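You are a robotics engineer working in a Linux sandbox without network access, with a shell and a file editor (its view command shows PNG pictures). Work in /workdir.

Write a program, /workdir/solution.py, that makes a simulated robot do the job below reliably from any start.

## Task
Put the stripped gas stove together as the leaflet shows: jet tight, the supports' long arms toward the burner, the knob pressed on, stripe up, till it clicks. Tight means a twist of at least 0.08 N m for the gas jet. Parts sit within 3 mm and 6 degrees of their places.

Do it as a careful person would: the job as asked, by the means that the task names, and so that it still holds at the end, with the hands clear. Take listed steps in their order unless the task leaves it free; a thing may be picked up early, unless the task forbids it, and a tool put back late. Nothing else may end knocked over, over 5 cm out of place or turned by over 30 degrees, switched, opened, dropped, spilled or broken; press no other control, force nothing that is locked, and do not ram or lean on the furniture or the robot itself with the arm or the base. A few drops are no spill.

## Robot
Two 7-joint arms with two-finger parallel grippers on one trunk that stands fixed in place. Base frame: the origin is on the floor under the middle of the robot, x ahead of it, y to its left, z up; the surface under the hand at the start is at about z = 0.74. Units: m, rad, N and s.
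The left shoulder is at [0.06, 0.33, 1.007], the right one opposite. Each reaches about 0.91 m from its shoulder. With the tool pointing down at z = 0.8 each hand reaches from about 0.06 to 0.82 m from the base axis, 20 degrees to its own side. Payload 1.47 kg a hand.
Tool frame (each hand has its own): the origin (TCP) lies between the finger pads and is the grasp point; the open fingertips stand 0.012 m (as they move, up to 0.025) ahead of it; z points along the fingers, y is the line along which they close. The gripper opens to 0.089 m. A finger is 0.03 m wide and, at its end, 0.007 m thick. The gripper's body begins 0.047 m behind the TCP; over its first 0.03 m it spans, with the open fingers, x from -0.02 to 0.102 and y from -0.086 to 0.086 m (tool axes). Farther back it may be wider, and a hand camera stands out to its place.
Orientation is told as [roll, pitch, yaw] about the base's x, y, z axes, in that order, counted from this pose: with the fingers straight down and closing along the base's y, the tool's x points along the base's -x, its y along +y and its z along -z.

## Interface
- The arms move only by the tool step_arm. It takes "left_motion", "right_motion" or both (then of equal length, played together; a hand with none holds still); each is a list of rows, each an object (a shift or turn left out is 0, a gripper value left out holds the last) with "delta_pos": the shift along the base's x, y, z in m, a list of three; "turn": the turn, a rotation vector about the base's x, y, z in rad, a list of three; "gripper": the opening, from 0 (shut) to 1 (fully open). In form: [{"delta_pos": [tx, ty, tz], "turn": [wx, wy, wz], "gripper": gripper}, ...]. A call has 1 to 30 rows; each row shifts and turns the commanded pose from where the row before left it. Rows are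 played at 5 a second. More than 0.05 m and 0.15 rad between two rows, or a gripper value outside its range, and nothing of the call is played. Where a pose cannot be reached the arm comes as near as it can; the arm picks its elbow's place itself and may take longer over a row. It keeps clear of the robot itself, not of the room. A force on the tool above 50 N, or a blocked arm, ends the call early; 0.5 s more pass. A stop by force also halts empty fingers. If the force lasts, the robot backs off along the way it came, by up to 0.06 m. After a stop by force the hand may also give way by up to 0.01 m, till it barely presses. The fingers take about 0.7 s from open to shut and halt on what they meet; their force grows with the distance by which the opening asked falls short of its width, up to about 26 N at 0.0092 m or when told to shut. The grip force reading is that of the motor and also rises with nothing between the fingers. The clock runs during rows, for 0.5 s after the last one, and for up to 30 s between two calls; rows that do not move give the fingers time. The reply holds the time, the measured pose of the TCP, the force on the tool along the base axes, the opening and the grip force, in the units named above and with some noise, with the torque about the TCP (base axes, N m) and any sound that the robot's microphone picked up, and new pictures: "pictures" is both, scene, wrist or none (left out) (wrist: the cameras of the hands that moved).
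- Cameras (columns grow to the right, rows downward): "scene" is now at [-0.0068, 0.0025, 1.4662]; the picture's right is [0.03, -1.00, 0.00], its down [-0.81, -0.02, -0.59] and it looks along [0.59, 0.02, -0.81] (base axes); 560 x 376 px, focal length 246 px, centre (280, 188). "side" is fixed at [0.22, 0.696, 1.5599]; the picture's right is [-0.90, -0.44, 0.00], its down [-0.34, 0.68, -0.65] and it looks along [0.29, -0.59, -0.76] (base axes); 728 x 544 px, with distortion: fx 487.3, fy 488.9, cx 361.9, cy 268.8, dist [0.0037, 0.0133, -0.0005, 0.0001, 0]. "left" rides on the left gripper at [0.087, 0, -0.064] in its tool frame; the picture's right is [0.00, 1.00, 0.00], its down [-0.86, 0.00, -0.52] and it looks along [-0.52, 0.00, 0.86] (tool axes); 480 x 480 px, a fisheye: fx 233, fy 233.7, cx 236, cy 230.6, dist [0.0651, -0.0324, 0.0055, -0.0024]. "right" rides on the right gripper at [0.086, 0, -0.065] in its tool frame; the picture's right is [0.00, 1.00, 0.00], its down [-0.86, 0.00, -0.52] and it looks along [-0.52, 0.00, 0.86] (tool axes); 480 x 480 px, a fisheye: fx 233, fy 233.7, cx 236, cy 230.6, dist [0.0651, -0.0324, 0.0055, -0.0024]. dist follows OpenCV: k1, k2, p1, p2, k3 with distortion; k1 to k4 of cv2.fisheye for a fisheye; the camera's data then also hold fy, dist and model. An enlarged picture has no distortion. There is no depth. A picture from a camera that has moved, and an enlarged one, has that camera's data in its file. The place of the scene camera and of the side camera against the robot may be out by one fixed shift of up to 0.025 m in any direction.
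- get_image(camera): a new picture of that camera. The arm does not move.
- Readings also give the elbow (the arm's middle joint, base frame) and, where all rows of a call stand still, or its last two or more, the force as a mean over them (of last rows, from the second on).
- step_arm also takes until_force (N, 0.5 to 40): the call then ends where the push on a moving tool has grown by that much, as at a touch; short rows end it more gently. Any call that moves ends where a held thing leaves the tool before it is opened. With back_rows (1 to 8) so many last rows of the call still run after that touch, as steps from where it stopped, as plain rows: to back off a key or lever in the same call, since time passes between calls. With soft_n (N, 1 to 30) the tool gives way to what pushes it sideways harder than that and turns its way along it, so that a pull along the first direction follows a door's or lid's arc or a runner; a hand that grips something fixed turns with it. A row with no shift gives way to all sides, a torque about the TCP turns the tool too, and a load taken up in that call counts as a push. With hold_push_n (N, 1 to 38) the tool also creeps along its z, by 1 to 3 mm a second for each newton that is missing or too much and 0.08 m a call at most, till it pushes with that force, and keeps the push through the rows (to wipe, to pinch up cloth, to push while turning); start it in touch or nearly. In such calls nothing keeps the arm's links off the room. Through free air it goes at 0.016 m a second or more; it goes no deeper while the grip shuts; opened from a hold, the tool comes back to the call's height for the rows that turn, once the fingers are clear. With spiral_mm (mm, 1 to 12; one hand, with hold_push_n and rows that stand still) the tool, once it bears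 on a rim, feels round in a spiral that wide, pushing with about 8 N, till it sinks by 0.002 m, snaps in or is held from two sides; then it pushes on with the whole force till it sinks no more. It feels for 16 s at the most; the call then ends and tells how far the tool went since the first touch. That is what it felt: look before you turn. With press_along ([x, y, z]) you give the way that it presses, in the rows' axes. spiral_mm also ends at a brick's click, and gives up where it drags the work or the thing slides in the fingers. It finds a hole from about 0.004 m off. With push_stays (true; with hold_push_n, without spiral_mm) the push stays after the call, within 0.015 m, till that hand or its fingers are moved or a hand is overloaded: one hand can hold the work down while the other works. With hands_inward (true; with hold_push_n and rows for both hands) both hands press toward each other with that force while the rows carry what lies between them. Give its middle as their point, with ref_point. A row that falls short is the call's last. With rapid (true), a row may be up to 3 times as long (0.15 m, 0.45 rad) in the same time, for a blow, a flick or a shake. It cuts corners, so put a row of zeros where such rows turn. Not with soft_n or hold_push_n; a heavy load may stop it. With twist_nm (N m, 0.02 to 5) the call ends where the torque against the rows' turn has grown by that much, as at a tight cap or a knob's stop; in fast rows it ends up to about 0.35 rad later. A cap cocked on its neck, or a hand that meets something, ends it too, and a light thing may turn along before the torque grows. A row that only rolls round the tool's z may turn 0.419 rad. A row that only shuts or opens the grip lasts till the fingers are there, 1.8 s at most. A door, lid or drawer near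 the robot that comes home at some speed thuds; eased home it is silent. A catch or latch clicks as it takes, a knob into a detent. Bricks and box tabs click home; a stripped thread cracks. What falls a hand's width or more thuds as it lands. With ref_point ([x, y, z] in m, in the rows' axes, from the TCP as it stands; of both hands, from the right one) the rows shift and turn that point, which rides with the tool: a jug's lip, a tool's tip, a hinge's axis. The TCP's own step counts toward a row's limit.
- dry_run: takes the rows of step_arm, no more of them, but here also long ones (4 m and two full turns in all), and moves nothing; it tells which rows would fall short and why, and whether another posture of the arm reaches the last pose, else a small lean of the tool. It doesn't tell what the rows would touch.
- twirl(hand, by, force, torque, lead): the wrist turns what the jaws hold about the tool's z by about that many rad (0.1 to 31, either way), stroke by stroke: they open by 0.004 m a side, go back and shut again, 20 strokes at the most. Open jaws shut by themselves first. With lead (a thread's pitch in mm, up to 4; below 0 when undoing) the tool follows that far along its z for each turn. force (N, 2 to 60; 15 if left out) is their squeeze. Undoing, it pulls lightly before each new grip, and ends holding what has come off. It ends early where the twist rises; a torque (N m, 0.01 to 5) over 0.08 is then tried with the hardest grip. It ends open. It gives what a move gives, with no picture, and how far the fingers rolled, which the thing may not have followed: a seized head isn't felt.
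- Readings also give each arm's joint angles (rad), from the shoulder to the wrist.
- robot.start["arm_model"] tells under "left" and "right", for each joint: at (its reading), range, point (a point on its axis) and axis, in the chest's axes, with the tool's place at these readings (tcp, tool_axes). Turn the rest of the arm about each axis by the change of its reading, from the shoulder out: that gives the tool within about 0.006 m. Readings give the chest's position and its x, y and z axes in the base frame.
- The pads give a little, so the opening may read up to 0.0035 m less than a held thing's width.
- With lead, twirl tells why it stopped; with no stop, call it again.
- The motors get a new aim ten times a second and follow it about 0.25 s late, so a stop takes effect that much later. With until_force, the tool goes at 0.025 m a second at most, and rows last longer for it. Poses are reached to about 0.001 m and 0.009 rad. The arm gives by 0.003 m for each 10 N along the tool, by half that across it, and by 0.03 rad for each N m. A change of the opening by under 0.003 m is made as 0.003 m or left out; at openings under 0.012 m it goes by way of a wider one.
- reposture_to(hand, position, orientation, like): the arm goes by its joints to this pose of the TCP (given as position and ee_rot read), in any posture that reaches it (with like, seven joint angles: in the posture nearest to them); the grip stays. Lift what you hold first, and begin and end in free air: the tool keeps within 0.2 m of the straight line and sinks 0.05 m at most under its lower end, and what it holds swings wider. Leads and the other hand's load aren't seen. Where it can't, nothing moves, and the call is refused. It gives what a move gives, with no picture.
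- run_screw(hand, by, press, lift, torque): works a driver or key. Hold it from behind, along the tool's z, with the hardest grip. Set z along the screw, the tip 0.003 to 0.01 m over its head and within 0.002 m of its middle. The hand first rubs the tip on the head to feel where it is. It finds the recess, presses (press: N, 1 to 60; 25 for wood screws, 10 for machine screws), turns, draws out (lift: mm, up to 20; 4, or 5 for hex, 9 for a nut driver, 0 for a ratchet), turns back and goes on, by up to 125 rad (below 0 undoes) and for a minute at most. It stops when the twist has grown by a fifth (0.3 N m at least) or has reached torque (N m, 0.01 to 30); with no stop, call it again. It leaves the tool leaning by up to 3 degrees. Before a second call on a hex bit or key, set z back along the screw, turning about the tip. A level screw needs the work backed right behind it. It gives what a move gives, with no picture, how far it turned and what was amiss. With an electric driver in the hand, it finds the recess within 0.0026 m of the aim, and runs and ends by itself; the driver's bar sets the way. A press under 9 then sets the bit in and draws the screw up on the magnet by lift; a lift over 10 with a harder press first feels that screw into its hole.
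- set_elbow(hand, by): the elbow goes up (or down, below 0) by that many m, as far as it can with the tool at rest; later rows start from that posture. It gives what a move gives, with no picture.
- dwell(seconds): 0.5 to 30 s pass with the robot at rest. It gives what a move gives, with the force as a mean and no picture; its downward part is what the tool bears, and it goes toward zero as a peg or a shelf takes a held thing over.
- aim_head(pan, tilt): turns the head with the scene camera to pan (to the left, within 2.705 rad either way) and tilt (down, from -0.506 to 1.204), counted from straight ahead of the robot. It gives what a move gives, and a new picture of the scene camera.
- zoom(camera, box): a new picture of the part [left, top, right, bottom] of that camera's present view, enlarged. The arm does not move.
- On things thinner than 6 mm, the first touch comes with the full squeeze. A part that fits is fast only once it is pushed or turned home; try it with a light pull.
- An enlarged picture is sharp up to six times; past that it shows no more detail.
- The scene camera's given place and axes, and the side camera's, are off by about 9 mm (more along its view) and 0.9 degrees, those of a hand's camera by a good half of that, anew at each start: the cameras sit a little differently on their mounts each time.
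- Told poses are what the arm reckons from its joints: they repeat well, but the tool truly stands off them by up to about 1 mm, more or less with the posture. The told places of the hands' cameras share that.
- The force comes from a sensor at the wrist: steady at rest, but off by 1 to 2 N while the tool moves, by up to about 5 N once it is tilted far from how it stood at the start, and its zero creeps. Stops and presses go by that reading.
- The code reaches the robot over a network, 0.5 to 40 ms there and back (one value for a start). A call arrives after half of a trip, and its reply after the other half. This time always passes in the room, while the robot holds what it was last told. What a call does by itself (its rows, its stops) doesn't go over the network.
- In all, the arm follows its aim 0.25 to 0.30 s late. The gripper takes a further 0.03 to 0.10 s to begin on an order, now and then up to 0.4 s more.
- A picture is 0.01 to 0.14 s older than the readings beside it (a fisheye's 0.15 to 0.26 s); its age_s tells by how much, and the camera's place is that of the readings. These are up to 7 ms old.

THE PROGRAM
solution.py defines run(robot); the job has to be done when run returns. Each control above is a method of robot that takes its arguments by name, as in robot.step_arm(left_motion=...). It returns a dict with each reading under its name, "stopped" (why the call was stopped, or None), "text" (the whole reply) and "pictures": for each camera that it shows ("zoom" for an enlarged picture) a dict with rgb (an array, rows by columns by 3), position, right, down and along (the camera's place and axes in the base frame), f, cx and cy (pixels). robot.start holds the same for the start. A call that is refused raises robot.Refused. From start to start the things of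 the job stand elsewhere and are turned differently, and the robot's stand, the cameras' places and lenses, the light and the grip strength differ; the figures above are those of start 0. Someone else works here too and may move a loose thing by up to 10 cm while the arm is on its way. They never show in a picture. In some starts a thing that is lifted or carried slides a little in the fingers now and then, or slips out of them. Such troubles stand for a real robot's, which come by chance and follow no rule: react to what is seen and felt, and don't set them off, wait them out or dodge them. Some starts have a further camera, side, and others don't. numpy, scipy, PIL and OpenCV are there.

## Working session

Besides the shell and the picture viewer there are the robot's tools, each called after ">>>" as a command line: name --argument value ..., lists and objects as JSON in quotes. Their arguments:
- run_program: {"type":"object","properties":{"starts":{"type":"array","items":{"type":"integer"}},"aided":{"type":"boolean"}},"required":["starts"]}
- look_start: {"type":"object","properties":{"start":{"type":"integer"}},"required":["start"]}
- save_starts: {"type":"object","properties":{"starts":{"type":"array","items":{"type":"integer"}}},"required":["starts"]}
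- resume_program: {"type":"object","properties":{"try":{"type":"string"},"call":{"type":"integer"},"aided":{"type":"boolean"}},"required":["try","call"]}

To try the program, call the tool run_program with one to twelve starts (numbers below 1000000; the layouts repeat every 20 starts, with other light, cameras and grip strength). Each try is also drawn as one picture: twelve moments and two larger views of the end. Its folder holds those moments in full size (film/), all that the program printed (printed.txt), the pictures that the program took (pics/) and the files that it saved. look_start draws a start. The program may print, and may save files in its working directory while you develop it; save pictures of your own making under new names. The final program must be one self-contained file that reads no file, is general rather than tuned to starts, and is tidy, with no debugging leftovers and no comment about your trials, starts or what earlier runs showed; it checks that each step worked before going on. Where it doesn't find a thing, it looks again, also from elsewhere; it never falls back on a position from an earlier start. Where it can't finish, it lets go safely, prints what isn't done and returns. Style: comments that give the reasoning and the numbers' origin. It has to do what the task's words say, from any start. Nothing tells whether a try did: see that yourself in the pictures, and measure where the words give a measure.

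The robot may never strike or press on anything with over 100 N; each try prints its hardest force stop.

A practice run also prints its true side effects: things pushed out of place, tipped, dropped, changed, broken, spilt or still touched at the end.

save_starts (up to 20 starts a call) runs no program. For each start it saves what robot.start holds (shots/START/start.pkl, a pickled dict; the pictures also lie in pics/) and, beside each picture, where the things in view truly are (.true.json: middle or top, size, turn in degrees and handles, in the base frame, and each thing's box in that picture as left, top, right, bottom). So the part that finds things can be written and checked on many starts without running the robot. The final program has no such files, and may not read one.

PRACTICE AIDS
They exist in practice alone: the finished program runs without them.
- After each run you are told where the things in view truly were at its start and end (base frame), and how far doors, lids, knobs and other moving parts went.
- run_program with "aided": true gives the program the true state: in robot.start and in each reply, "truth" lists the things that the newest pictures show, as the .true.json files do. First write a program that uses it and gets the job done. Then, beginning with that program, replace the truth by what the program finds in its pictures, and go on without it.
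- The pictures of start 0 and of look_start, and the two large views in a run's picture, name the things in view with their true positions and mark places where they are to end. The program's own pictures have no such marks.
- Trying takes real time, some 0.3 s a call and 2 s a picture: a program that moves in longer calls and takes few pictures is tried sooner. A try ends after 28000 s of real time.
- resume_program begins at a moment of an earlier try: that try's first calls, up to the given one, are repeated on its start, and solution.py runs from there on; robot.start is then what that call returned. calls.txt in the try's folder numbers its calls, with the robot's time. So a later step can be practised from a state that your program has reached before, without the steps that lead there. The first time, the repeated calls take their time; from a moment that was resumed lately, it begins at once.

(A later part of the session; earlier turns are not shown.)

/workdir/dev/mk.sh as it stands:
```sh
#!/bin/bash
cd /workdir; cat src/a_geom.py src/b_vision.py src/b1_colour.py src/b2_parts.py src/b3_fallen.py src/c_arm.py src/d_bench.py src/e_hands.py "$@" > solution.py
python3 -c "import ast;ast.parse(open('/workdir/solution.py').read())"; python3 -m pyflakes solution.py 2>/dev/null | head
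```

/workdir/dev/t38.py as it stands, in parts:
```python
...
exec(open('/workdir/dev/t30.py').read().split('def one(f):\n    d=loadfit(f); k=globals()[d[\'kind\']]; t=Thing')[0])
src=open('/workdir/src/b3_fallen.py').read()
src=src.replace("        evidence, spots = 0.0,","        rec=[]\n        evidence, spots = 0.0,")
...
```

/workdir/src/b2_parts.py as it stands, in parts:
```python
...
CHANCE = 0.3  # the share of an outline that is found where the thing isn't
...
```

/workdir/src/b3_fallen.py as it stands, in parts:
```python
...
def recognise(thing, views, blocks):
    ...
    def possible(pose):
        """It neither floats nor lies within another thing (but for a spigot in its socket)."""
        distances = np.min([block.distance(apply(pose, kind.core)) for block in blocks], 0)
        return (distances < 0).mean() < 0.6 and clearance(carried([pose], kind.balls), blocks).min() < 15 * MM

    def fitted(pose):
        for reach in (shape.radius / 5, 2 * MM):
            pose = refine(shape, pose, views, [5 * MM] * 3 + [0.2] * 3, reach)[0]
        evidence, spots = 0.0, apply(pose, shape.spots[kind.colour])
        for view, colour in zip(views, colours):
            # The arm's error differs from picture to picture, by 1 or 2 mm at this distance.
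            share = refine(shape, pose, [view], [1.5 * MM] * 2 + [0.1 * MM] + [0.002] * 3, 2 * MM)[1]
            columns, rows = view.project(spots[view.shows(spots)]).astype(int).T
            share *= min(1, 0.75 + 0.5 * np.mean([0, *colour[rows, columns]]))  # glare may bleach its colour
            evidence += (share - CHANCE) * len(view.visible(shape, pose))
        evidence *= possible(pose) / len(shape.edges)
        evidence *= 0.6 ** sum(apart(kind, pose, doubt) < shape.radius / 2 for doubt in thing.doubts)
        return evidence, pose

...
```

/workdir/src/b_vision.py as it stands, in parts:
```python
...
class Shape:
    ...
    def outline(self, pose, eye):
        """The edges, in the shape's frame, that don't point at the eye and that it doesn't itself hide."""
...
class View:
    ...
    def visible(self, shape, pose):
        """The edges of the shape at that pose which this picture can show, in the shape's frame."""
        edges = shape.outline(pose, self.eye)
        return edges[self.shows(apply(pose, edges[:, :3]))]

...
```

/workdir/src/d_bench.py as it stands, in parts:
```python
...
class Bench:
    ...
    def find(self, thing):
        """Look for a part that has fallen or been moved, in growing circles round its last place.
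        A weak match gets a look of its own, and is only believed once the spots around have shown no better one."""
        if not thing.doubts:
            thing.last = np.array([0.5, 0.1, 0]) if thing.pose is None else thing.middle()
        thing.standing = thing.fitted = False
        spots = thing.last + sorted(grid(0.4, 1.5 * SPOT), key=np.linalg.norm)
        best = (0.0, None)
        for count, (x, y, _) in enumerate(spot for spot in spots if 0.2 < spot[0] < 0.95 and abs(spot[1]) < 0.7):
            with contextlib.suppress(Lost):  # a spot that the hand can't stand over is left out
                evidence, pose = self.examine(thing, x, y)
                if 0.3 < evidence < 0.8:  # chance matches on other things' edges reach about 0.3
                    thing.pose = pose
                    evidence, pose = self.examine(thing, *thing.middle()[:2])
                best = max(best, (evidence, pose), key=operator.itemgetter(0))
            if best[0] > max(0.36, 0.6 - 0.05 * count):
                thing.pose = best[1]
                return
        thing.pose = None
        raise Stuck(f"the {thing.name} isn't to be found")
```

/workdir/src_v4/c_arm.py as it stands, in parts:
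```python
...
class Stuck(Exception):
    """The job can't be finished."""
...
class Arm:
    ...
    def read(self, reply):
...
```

```bash
cd /workdir && for i in $(seq 55); do grep -q done /tmp/t38.log && break; sleep 10; done; cat /tmp/t38.log; ls runs/*/c_*.pkl | wc -l; OMP_NUM_THREADS=1 python3 dev/t39.py
```

```text
done
270
== now
  CAP      true n=18 [0.24 0.27 0.31 0.4  0.45 0.48] med 0.71  ghosts [0.27 0.26 0.26 0.25 0.23]
  COVER    true n=10 [0.66 0.67 0.87 0.94 0.96 1.05] med 1.01  ghosts [0.48 0.48 0.46 0.41 0.38]
  CROWN    true n=12 [0.54 0.54 0.56 0.58 0.59 0.59] med 0.60  ghosts [0.35 0.29 0.18 0.18 0.15]
  CUP      true n=5 [0.82 1.16 1.16 1.31 1.37] med 1.16  ghosts [0.6  0.52 0.46 0.32 0.28]
  IGNITER  true n=5 [1.41 1.51 2.16 2.31 2.49] med 2.16  ghosts [0.84 0.45 0.27 0.23 0.2 ]
  JET      true n=9 [0.78 0.82 0.86 1.2  1.24 1.27] med 1.24  ghosts [ 0.04  0.   -0.11 -1.   -1.  ]
  KNOB     true n=6 [0.65 0.68 0.73 0.88 1.07 1.11] med 0.81  ghosts [0.25 0.21 0.21 0.21 0.2 ]
  PAN      true n=1 [1.51] med 1.51  ghosts [0.44 0.3  0.29 0.26 0.08]
  SUPPORT  true n=50 [0.48 0.51 0.52 0.53 0.59 0.63] med 0.91  ghosts [0.54 0.43 0.41 0.38 0.37]
  wrong ['30:2004:098_COVER']
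== z
  CAP      true n=18 [0.34 0.36 0.44 0.51 0.58 0.62] med 0.94  ghosts [0.33 0.33 0.32 0.3  0.29]
  COVER    true n=10 [0.48 0.49 0.6  0.64 0.66 0.71] med 0.69  ghosts [0.52 0.51 0.5  0.47 0.44]
  CROWN    true n=12 [0.75 0.76 0.78 0.83 0.83 0.84] med 0.85  ghosts [0.49 0.4  0.27 0.25 0.23]
  CUP      true n=5 [0.78 1.05 1.08 1.19 1.32] med 1.08  ghosts [0.69 0.6  0.5  0.47 0.4 ]
  IGNITER  true n=5 [0.44 0.47 0.67 0.72 0.77] med 0.67  ghosts [0.25 0.2  0.13 0.11 0.06]
  JET      true n=9 [0.57 0.58 0.61 0.79 0.82 0.82] med 0.82  ghosts [ 0.03  0.   -0.11 -1.   -1.  ]
  KNOB     true n=6 [0.72 0.72 0.81 0.86 1.02 1.09] med 0.83  ghosts [0.36 0.29 0.29 0.28 0.28]
  PAN      true n=1 [1.79] med 1.79  ghosts [0.83 0.65 0.62 0.61 0.18]
  SUPPORT  true n=50 [0.41 0.5  0.53 0.54 0.6  0.61] med 0.78  ghosts [0.51 0.44 0.4  0.37 0.36]
  wrong ['30:2004:098_COVER']
== z.2
  CAP      true n=18 [0.48 0.5  0.58 0.66 0.73 0.77] med 1.09  ghosts [0.49 0.48 0.46 0.46 0.45]
  COVER    true n=10 [0.64 0.65 0.77 0.81 0.83 0.89] med 0.86  ghosts [0.63 0.6  0.59 0.57 0.56]
  CROWN    true n=12 [0.96 0.97 0.98 1.03 1.03 1.04] med 1.05  ghosts [0.7  0.61 0.46 0.46 0.42]
  CUP      true n=5 [1.   1.29 1.31 1.42 1.54] med 1.31  ghosts [0.87 0.78 0.69 0.58 0.57]
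  IGNITER  true n=5 [0.57 0.6  0.8  0.85 0.91] med 0.80  ghosts [0.39 0.27 0.21 0.2  0.2 ]
  JET      true n=9 [0.7  0.72 0.74 0.94 0.96 0.97] med 0.96  ghosts [ 0.16  0.   -0.01 -1.   -1.  ]
  KNOB     true n=6 [0.91 0.92 1.   1.09 1.25 1.31] med 1.04  ghosts [0.51 0.45 0.45 0.44 0.44]
  PAN      true n=1 [2.13] med 2.13  ghosts [1.04 0.81 0.81 0.78 0.37]
  SUPPORT  true n=50 [0.58 0.65 0.66 0.67 0.74 0.75] med 0.95  ghosts [0.66 0.58 0.52 0.51 0.48]
  wrong ['30:2004:098_COVER']
== out
  CAP      true n=18 [0.66 0.72 0.83 1.06 1.2  1.26] med 1.35  ghosts [0.53 0.44 0.43 0.42 0.42]
  COVER    true n=10 [0.76 0.77 1.01 1.08 1.12 1.17] med 1.14  ghosts [1.1  1.09 0.98 0.97 0.86]
  CROWN    true n=12 [1.1  1.11 1.14 1.2  1.21 1.22] med 1.23  ghosts [0.71 0.55 0.39 0.34 0.32]
  CUP      true n=5 [1.   1.32 1.36 1.47 1.8 ] med 1.36  ghosts [0.78 0.69 0.6  0.42 0.39]
  IGNITER  true n=5 [0.96 0.98 1.34 1.42 1.66] med 1.34  ghosts [0.5  0.28 0.17 0.16 0.14]
  JET      true n=9 [1.25 1.3  1.34 1.63 1.63 1.69] med 1.63  ghosts [ 0.07  0.   -0.13 -1.   -1.  ]
  KNOB     true n=6 [1.04 1.1  1.17 1.22 1.33 1.46] med 1.19  ghosts [0.49 0.45 0.39 0.38 0.37]
  PAN      true n=1 [1.51] med 1.51  ghosts [0.7  0.53 0.47 0.42 0.16]
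  SUPPORT  true n=50 [0.69 0.87 0.87 0.9  0.95 0.97] med 1.23  ghosts [0.74 0.74 0.72 0.61 0.51]
  wrong ['31:4016:045_CAP', '31:4016:049_CAP', '31:4016:053_CAP', '31:4016:057_CAP', '31:4016:061_CAP', '30:2004:102_COVER', '30:4017:101_KNOB', '30:3006:030_PAN']
== zout
  CAP      true n=18 [0.69 0.72 0.9  1.04 1.18 1.26] med 1.36  ghosts [0.56 0.56 0.54 0.49 0.48]
  COVER    true n=10 [0.82 0.84 1.03 1.1  1.13 1.2 ] med 1.16  ghosts [1.35 1.21 1.2  1.18 1.02]
  CROWN    true n=12 [1.1  1.1  1.13 1.2  1.22 1.23] med 1.24  ghosts [0.71 0.58 0.38 0.36 0.34]
  CUP      true n=5 [1.02 1.37 1.37 1.51 1.8 ] med 1.37  ghosts [0.95 0.83 0.69 0.65 0.54]
  IGNITER  true n=5 [0.97 1.02 1.47 1.59 1.71] med 1.47  ghosts [0.52 0.41 0.27 0.24 0.13]
  JET      true n=9 [1.27 1.3  1.34 1.63 1.64 1.69] med 1.64  ghosts [ 0.06  0.   -0.22 -1.   -1.  ]
  KNOB     true n=6 [1.04 1.1  1.17 1.22 1.33 1.47] med 1.19  ghosts [0.56 0.47 0.47 0.46 0.43]
  PAN      true n=1 [1.55] med 1.55  ghosts [0.93 0.77 0.71 0.67 0.2 ]
  SUPPORT  true n=50 [0.73 0.97 0.99 1.   1.01 1.05] med 1.33  ghosts [0.87 0.85 0.82 0.72 0.69]
  wrong ['31:4016:045_CAP', '31:4016:049_CAP', '31:4016:053_CAP', '31:4016:057_CAP', '31:4016:061_CAP', '30:2004:102_COVER', '30:4017:101_KNOB', '30:3006:030_PAN']
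== mix
  CAP      true n=18 [0.4  0.44 0.51 0.65 0.73 0.78] med 1.18  ghosts [0.38 0.34 0.33 0.33 0.31]
  COVER    true n=10 [0.71 0.72 0.94 1.01 1.04 1.11] med 1.07  ghosts [0.68 0.68 0.66 0.63 0.56]
  CROWN    true n=12 [0.77 0.78 0.8  0.84 0.84 0.85] med 0.86  ghosts [0.5  0.4  0.25 0.25 0.22]
  CUP      true n=5 [0.9  1.24 1.26 1.39 1.57] med 1.26  ghosts [0.68 0.6  0.53 0.37 0.33]
  IGNITER  true n=5 [1.14 1.2  1.68 1.79 2.  ] med 1.68  ghosts [0.64 0.35 0.21 0.18 0.18]
  JET      true n=9 [0.99 1.03 1.07 1.4  1.44 1.44] med 1.44  ghosts [ 0.05  0.   -0.12 -1.   -1.  ]
  KNOB     true n=6 [0.84 0.84 0.94 1.02 1.2  1.28] med 0.98  ghosts [0.35 0.3  0.29 0.28 0.27]
  PAN      true n=1 [1.51] med 1.51  ghosts [0.56 0.38 0.37 0.35 0.11]
  SUPPORT  true n=50 [0.57 0.67 0.7  0.71 0.76 0.78] med 1.08  ghosts [0.63 0.56 0.49 0.45 0.43]
  wrong []
== now.4
  CAP      true n=18 [0.15 0.16 0.21 0.28 0.33 0.36] med 0.60  ghosts [0.15 0.14 0.13 0.11 0.11]
  COVER    true n=10 [0.44 0.45 0.62 0.68 0.71 0.79] med 0.75  ghosts [0.38 0.34 0.32 0.3  0.3 ]
  CROWN    true n=12 [0.39 0.4  0.41 0.44 0.44 0.45] med 0.45  ghosts [0.2  0.14 0.06 0.04 0.03]
  CUP      true n=5 [0.59 0.9  0.92 1.06 1.15] med 0.92  ghosts [0.44 0.36 0.28 0.19 0.18]
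  IGNITER  true n=5 [0.97 1.07 1.72 1.87 2.05] med 1.72  ghosts [ 0.37  0.2   0.1   0.03 -0.03]
  JET      true n=9 [0.6  0.62 0.67 0.98 1.02 1.04] med 1.02  ghosts [ 0.   -0.11 -0.21 -1.   -1.  ]
  KNOB     true n=6 [0.47 0.48 0.55 0.66 0.83 0.89] med 0.60  ghosts [0.14 0.1  0.1  0.09 0.09]
  PAN      true n=1 [1.22] med 1.22  ghosts [ 0.33  0.21  0.2   0.19 -0.01]
  SUPPORT  true n=50 [0.29 0.37 0.38 0.39 0.46 0.47] med 0.72  ghosts [0.38 0.29 0.23 0.21 0.2 ]
  wrong ['30:2004:098_COVER']
```

```bash
cd /workdir && python3 - <<'E'
def sub(f,a,b,n=1):
    s=open(f).read(); assert s.count(a)==n,(f,a,s.count(a)); open(f,'w').write(s.replace(a,b))
F='src/b3_fallen.py'
sub(F,'''            evidence += (share - CHANCE) * len(view.visible(shape, pose))
        evidence *= possible(pose) / len(shape.edges)
        evidence *= 0.6 **''','''            # An attitude that shows more edges also has more chance matches, by the root of their number.
            chances = math.sqrt(len(shape.outline(pose, view.eye)) * len(shape.edges))
            evidence += (share - CHANCE) * len(view.visible(shape, pose)) / max(1, chances)
        evidence *= possible(pose) * 0.6 **''')
B='src/d_bench.py'
sub(B,"if 0.3 < evidence < 0.8:  # chance matches on other things' edges reach about 0.3","if 0.35 < evidence < 0.9:")
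sub(B,'''            if best[0] > max(0.36, 0.6 - 0.05 * count):
                thing.pose = best[1]
                return
        thing.pose = None
        raise Stuck(f"the {thing.name} isn't to be found")
''','''            # A part in plain view scores about 1, black on black 0.4 to 0.6, and other things' edges up to 0.4.
            if best[0] > max(0.4, 0.75 - 0.05 * count):
                break
        thing.pose = best[1] if best[0] > 0.3 else None
        if thing.pose is None:
            raise Stuck(f"the {thing.name} isn't to be found")
''')
E
dev/mkdev.sh dev/inj.py; sed -n 50,75p src/b3_fallen.py
```

```text
    is found counts for it, each that is missing against it: bare wood comes to about zero."""
    kind, shape, eye = thing.kind, thing.kind.shape, views[0].eye
    colours = [likenesses(view)[kind.colour] for view in views]
    middle = frame(origin=shape.middle)

    def possible(pose):
        """It neither floats nor lies within another thing (but for a spigot in its socket)."""
        distances = np.min([block.distance(apply(pose, kind.core)) for block in blocks], 0)
        return (distances < 0).mean() < 0.6 and clearance(carried([pose], kind.balls), blocks).min() < 15 * MM

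    def fitted(pose):
        for reach in (shape.radius / 5, 2 * MM):
            pose = refine(shape, pose, views, [5 * MM] * 3 + [0.2] * 3, reach)[0]
        evidence, spots = 0.0, apply(pose, shape.spots[kind.colour])
        for view, colour in zip(views, colours):
            # The arm's error differs from picture to picture, by 1 or 2 mm at this distance.
            share = refine(shape, pose, [view], [1.5 * MM] * 2 + [0.1 * MM] + [0.002] * 3, 2 * MM)[1]
            columns, rows = view.project(spots[view.shows(spots)]).astype(int).T
            share *= min(1, 0.75 + 0.5 * np.mean([0, *colour[rows, columns]]))  # glare may bleach its colour
            # An attitude that shows more edges also has more chance matches, by the root of their number.
            chances = math.sqrt(len(shape.outline(pose, view.eye)) * len(shape.edges))
            evidence += (share - CHANCE) * len(view.visible(shape, pose)) / max(1, chances)
        evidence *= possible(pose) * 0.6 ** sum(apart(kind, pose, doubt) < shape.radius / 2 for doubt in thing.doubts)
        return evidence, pose

    def swept(pose, way):
```

```bash
cd /workdir && cat > dev/lint.py <<'E'
import ast,sys,collections,re
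src=open(sys.argv[1]).read(); T=ast.parse(src)
loads=collections.Counter()
for n in ast.walk(T):
    if isinstance(n,ast.Name) and isinstance(n.ctx,ast.Load): loads[n.id]+=1
    if isinstance(n,ast.Attribute) and isinstance(n.ctx,ast.Load): loads[n.attr]+=1
for n in ast.walk(T):
    if isinstance(n,(ast.FunctionDef,ast.ClassDef)) and not loads[n.name] and n.name not in('__init__','run'): print('unused def',n.name,n.lineno)
    if isinstance(n,ast.Attribute) and isinstance(n.ctx,ast.Store) and not loads[n.attr]: print('unused attr',n.attr,n.lineno)
    if isinstance(n,(ast.Import,ast.ImportFrom)):
        for a in n.names:
            if not loads[a.asname or a.name]: print('unused import',a.name)
    if isinstance(n,ast.FunctionDef):
        L={m.id for m in ast.walk(n) if isinstance(m,ast.Name) and isinstance(m.ctx,ast.Load)}
        for m in ast.walk(n):
            if isinstance(m,ast.Name) and isinstance(m.ctx,ast.Store) and m.id not in L and m.id!='_': print('unused local',m.id,m.lineno)
            if isinstance(m,ast.arg) and m.arg not in L and m.arg!='self': print('unused arg',m.arg,m.lineno)
for n in T.body:
    if isinstance(n,ast.Assign):
        for m in ast.walk(n):
            if isinstance(m,ast.Name) and isinstance(m.ctx,ast.Store) and not loads[m.id] and m.id!='_': print('unused global',m.id)
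import builtins
defined={n.id for n in ast.walk(T) if isinstance(n,ast.Name) and isinstance(n.ctx,ast.Store)}|{n.name for n in ast.walk(T) if isinstance(n,(ast.FunctionDef,ast.ClassDef))}|{n.arg for n in ast.walk(T) if isinstance(n,ast.arg)}|{a.asname or a.name for n in ast.walk(T) if isinstance(n,(ast.Import,ast.ImportFrom)) for a in n.names}|set(dir(builtins))|{n.name for n in ast.walk(T) if isinstance(n,ast.ExceptHandler)}
print('undefined',{n.id for n in ast.walk(T) if isinstance(n,ast.Name)}-defined)
print('long',[(i+1,len(l)) for i,l in enumerate(src.split('\n')) if len(l)>120])
E
cat src/{a_geom,b_vision,b1_colour,b2_parts,b3_fallen,c_arm,d_bench,e_hands,f_job}.py > /tmp/clean.py; python3 dev/lint.py /tmp/clean.py; grep -l Refused runs/*/printed.txt runs/*/log.txt 2>/dev/null; grep -h "Looking again\|Stopped" runs/0{12,21,22,25,26,27,28,29,30,31,32}*/printed.txt | sort | uniq -c | sort -rn | head -50
```

```text
unused local eye 862
unused attr moment 973
undefined set()
long [(347, 127), (400, 121), (421, 129), (688, 124), (699, 126), (708, 123), (710, 128), (741, 130), (775, 132), (854, 126), (899, 132), (993, 128), (1051, 123), (1056, 121), (1145, 122), (1167, 124), (1327, 135), (1367, 139), (1481, 134), (1543, 128), (1576, 121), (1658, 129), (1780, 132), (1817, 125), (1819, 124)]
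runs/002_start1/printed.txt
     27 Looking again: the support slipped from the fingers.
     14 Looking again: no hand can bring the support from there to its place.
     10 Looking again: the support doesn't go in.
      9 Looking again: the cover slipped from the fingers.
      9 Looking again: the cap slipped from the fingers.
      8 Looking again: the support has moved.
      8 Looking again: the stove has moved.
      6 Looking again: the knob slipped from the fingers.
      6 Looking again: the fingers met something on their way down to the support.
      6 Looking again: the crown slipped from the fingers.
      5 Looking again: the igniter slipped from the fingers.
      5 Looking again: the fingers didn't close on the support.
      4 Looking again: the jet slipped from the fingers.
      4 Looking again: the cup slipped from the fingers.
      3 Stopped: the stove has moved. Not done: drip pan, cup, crown, cap, supports, cover, knob.
      3 Looking again: the support doesn't sit in its place.
      3 Looking again: the right hand has no free way.
      3 Looking again: the drip pan slipped from the fingers.
      3 Looking again: no hand can bring the jet from there to its place.
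      3 Looking again: no hand can bring the drip pan from there to its place.
      3 Looking again: no hand can bring the cup from there to its place.
      2 Stopped: no hand reaches the stove to steady it. Not done: knob.
      2 Stopped: 1 of them are missing. Not done: supports.
      2 Looking again: the fingers didn't close on the cover.
      2 Looking again: the drip pan has moved.
      2 Looking again: the cup has moved.
      2 Looking again: the cover has moved.
      2 Looking again: the cover doesn't go in.
      1 Stopped: the right hand didn't get there: None. Not done: supports, cover, knob.
      1 Stopped: the left hand didn't get there. Not done: cover, knob.
      1 Stopped: the knob isn't to be found. Not done: knob.
      1 Stopped: the cover got lost again and again. Not done: cover, knob.
      1 Stopped: the cap isn't to be found. Not done: the last look.
      1 Stopped: no hand can bring the jet to its place. Not done: jet, igniter, drip pan, cup, crown, cap, supports, cover, knob.
      1 Stopped: no hand can bring the cup to its place. Not done: cup, crown, cap, supports, cover, knob.
      1 Stopped: no hand can bring the cap to its place. Not done: cap, supports, cover, knob.
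      1 Stopped: gave up. Not done: drip pan, cup, crown, cap, supports.
      1 Stopped: gave up. Not done: cup, crown, cap, supports, cover, knob.
      1 Stopped: 4 of them are missing. Not done: supports, cover, knob.
      1 Stopped: 1 of them are missing. Not done: supports, cover, knob.
      1 Looking again: the right hand didn't get there: stopped in row 2 (right hand): the force on the tool passed its limit at 50 N (the readings are from after the stop); the commanded pose is now the measured one.
      1 Looking again: the right hand didn't get there: None.
      1 Looking again: the right hand didn't get there.
      1 Looking again: the left hand has no free way.
      1 Looking again: the left hand didn't get there.
      1 Looking again: the jet has moved.
      1 Looking again: the jet doesn't sit in its place.
      1 Looking again: the fingers met something on their way to the jet.
      1 Looking again: the fingers met something on their way down to the drip pan.
      1 Looking again: the cover doesn't sit in its place.
```

```bash
cd /workdir && awk 'length>120 {print FILENAME":"FNR": "$0}' src/{a_geom,b_vision,b1_colour,b2_parts,b3_fallen,c_arm,d_bench,e_hands,f_job}.py; grep -n "moment" src/*.py dev/h.py | cut -c1-160
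```

```text
src/b_vision.py:68:         return self.valid & (cv2.resize(hidden.astype(np.uint8), self.valid.shape[::-1], interpolation=cv2.INTER_NEAREST) == 0)
src/b_vision.py:121:         return np.array([cv2.distanceTransform(1 - (found & (np.abs((bearing - k + 6) % 12 - 6) < 1.3)).astype(np.uint8),
src/b_vision.py:142:         peak = (middle >= slope[:, :-2]) & (middle > slope[:, 2:]) & (middle > 1.5 * self.faint) & (middle > 2 * aslant[:, 1:-1])
src/b2_parts.py:72:     STOVE_WALLS + [Block((-147, 121), (-131, 131), (0, 20)), Block((121, 188), (-131, 131), (0, 12)), cylinder(13, (0, 28)),
src/b2_parts.py:83:           [cylinder(6, (20, 55)), cylinder(0.8, (58, 61.5)), cylinder(0.8, (61.5, 65))],  # only the wire tells its ends apart
src/b2_parts.py:92:     Shape([rectangle((-110, 110), (-110, 110), 27), ring(25.6, 15.6), ring(20, 15.6), ring(18, 13.5), ring(8.4, 0.6, x=41)]
src/b2_parts.py:94:           spots={"black": circle(60, 2, 8) + mirrored((103, 0, 27), (0, 103, 27), (103, 103, 27), (103, 50, 27), (50, 103, 27)),
src/b2_parts.py:125:           spots={"black": [(0, 0, 8), (-6, 0, 20), (6, 0, 20), (0, 0, 32), (-20, 0, 43), (0, 0, 43), (20, 0, 43), (-36, 0, 45)]}),
src/b2_parts.py:159: STRIPE = Shape([line((0, -29.3, 3), (0, -29.3, 16.4)), line((0, -20, 18.9), (0, -26.6, 18.9))], KNOB.blocks[:1] + KNOB.shape.solids)
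src/b3_fallen.py:43:             pose = frame(origin=view.eye + ray * depth) @ turn(swing) @ frame(view.camera[:3, :3]) @ turn(Z * roll) @ attitude
src/b3_fallen.py:88:         if len(tries) < 30 and near < 12 and all(apart(kind, pose, other) > shape.radius / 4 for other in tries) and possible(pose):
src/c_arm.py:79:             rows = [{"delta_pos": (b - a)[:3, 3].tolist(), "turn": turn_between(a, b).tolist()} for a, b in zip(aims, aims[1:])]
src/c_arm.py:137:         return balls if self.load is None else np.vstack([balls, carried([self.load.pose], self.load.thing.kind.balls)[0]])
src/c_arm.py:142:         forearm = cylinder(FOREARM / MM, (-60, np.linalg.norm(wrist - elbow) / MM + 60)).at(facing(wrist - elbow, elbow))
src/d_bench.py:39:     return shift(np.clip(x, 0.2, 0.66), np.clip(y, -0.65, 0.65), 1.08) @ turn(-Y * math.pi / 6) @ turn(Z * math.pi) @ DOWN
src/d_bench.py:61:         pose = search(shape, [kind.turned(pose, by) for by in grid(angle, angle, axes)], views, slack, slack / 3, (X, Y, Z))
src/d_bench.py:221:         for stations, enough, least, tries in ((STATIONS[:4], 0.65, 0.5, 3), (STATIONS[4:], 0.45, 0.22, 3), (STATIONS, 0.2, 0.08, 10)):
src/d_bench.py:261:         decoys = [block for other in self.things if other.kind in (thing.kind, LEAFLET) and other is not thing for block in other.blocks()]
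src/e_hands.py:86:     poses = [flat(*spot, yaw) @ turn(Y * tilt) @ DOWN @ shift(15.5 * MM * np.sign(tilt), 0, -tip_lead(0)) for spot, yaw, tilt in ways]
src/e_hands.py:148:             stops = [backed(tool, by) for by in (2 * MM, 70 * MM) for tool in tools] + [moved(tool, Z * 0.05) for tool in tools]
src/e_hands.py:181:                 costs = [plan.cost + 30 * MM / room if room > 1.5 * MM else np.inf for plan, room in zip(seconds, rooms)]
src/e_hands.py:263:         if thing.standing and refine(thing.kind.shape, pose, self.pictures(arm, thing, pose, 4 * MM), STANDING)[1] < 0.8 * FOUND:
src/e_hands.py:385:             spots = [frame(arm.aim[:3, :3], (x, y, height)) for x in np.arange(0.45, 0.7, 0.03) for y in np.arange(-0.3, 0.5, 0.03)]
src/f_job.py:12:         self.stove, _, self.pan, self.cover, self.rack, self.knob, self.crown, self.cup, self.cap, self.igniter, self.jet = (
src/f_job.py:14:                 ("stove", STOVE), ("leaflet", LEAFLET), ("drip pan", PAN), ("cover", COVER), ("rack", RACK), ("knob", KNOB),
src/c_arm.py:59:        self.force, self.moment = get("wrist_force"), get("moment")
dev/h.py:43:spy(Arm,'press',lambda a,r,g,*x,**k:log('  press',r,x,'short',(a.pose[:3,3]-g[:3,3])*1e3,'F',a.force,'M',a.moment))
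```

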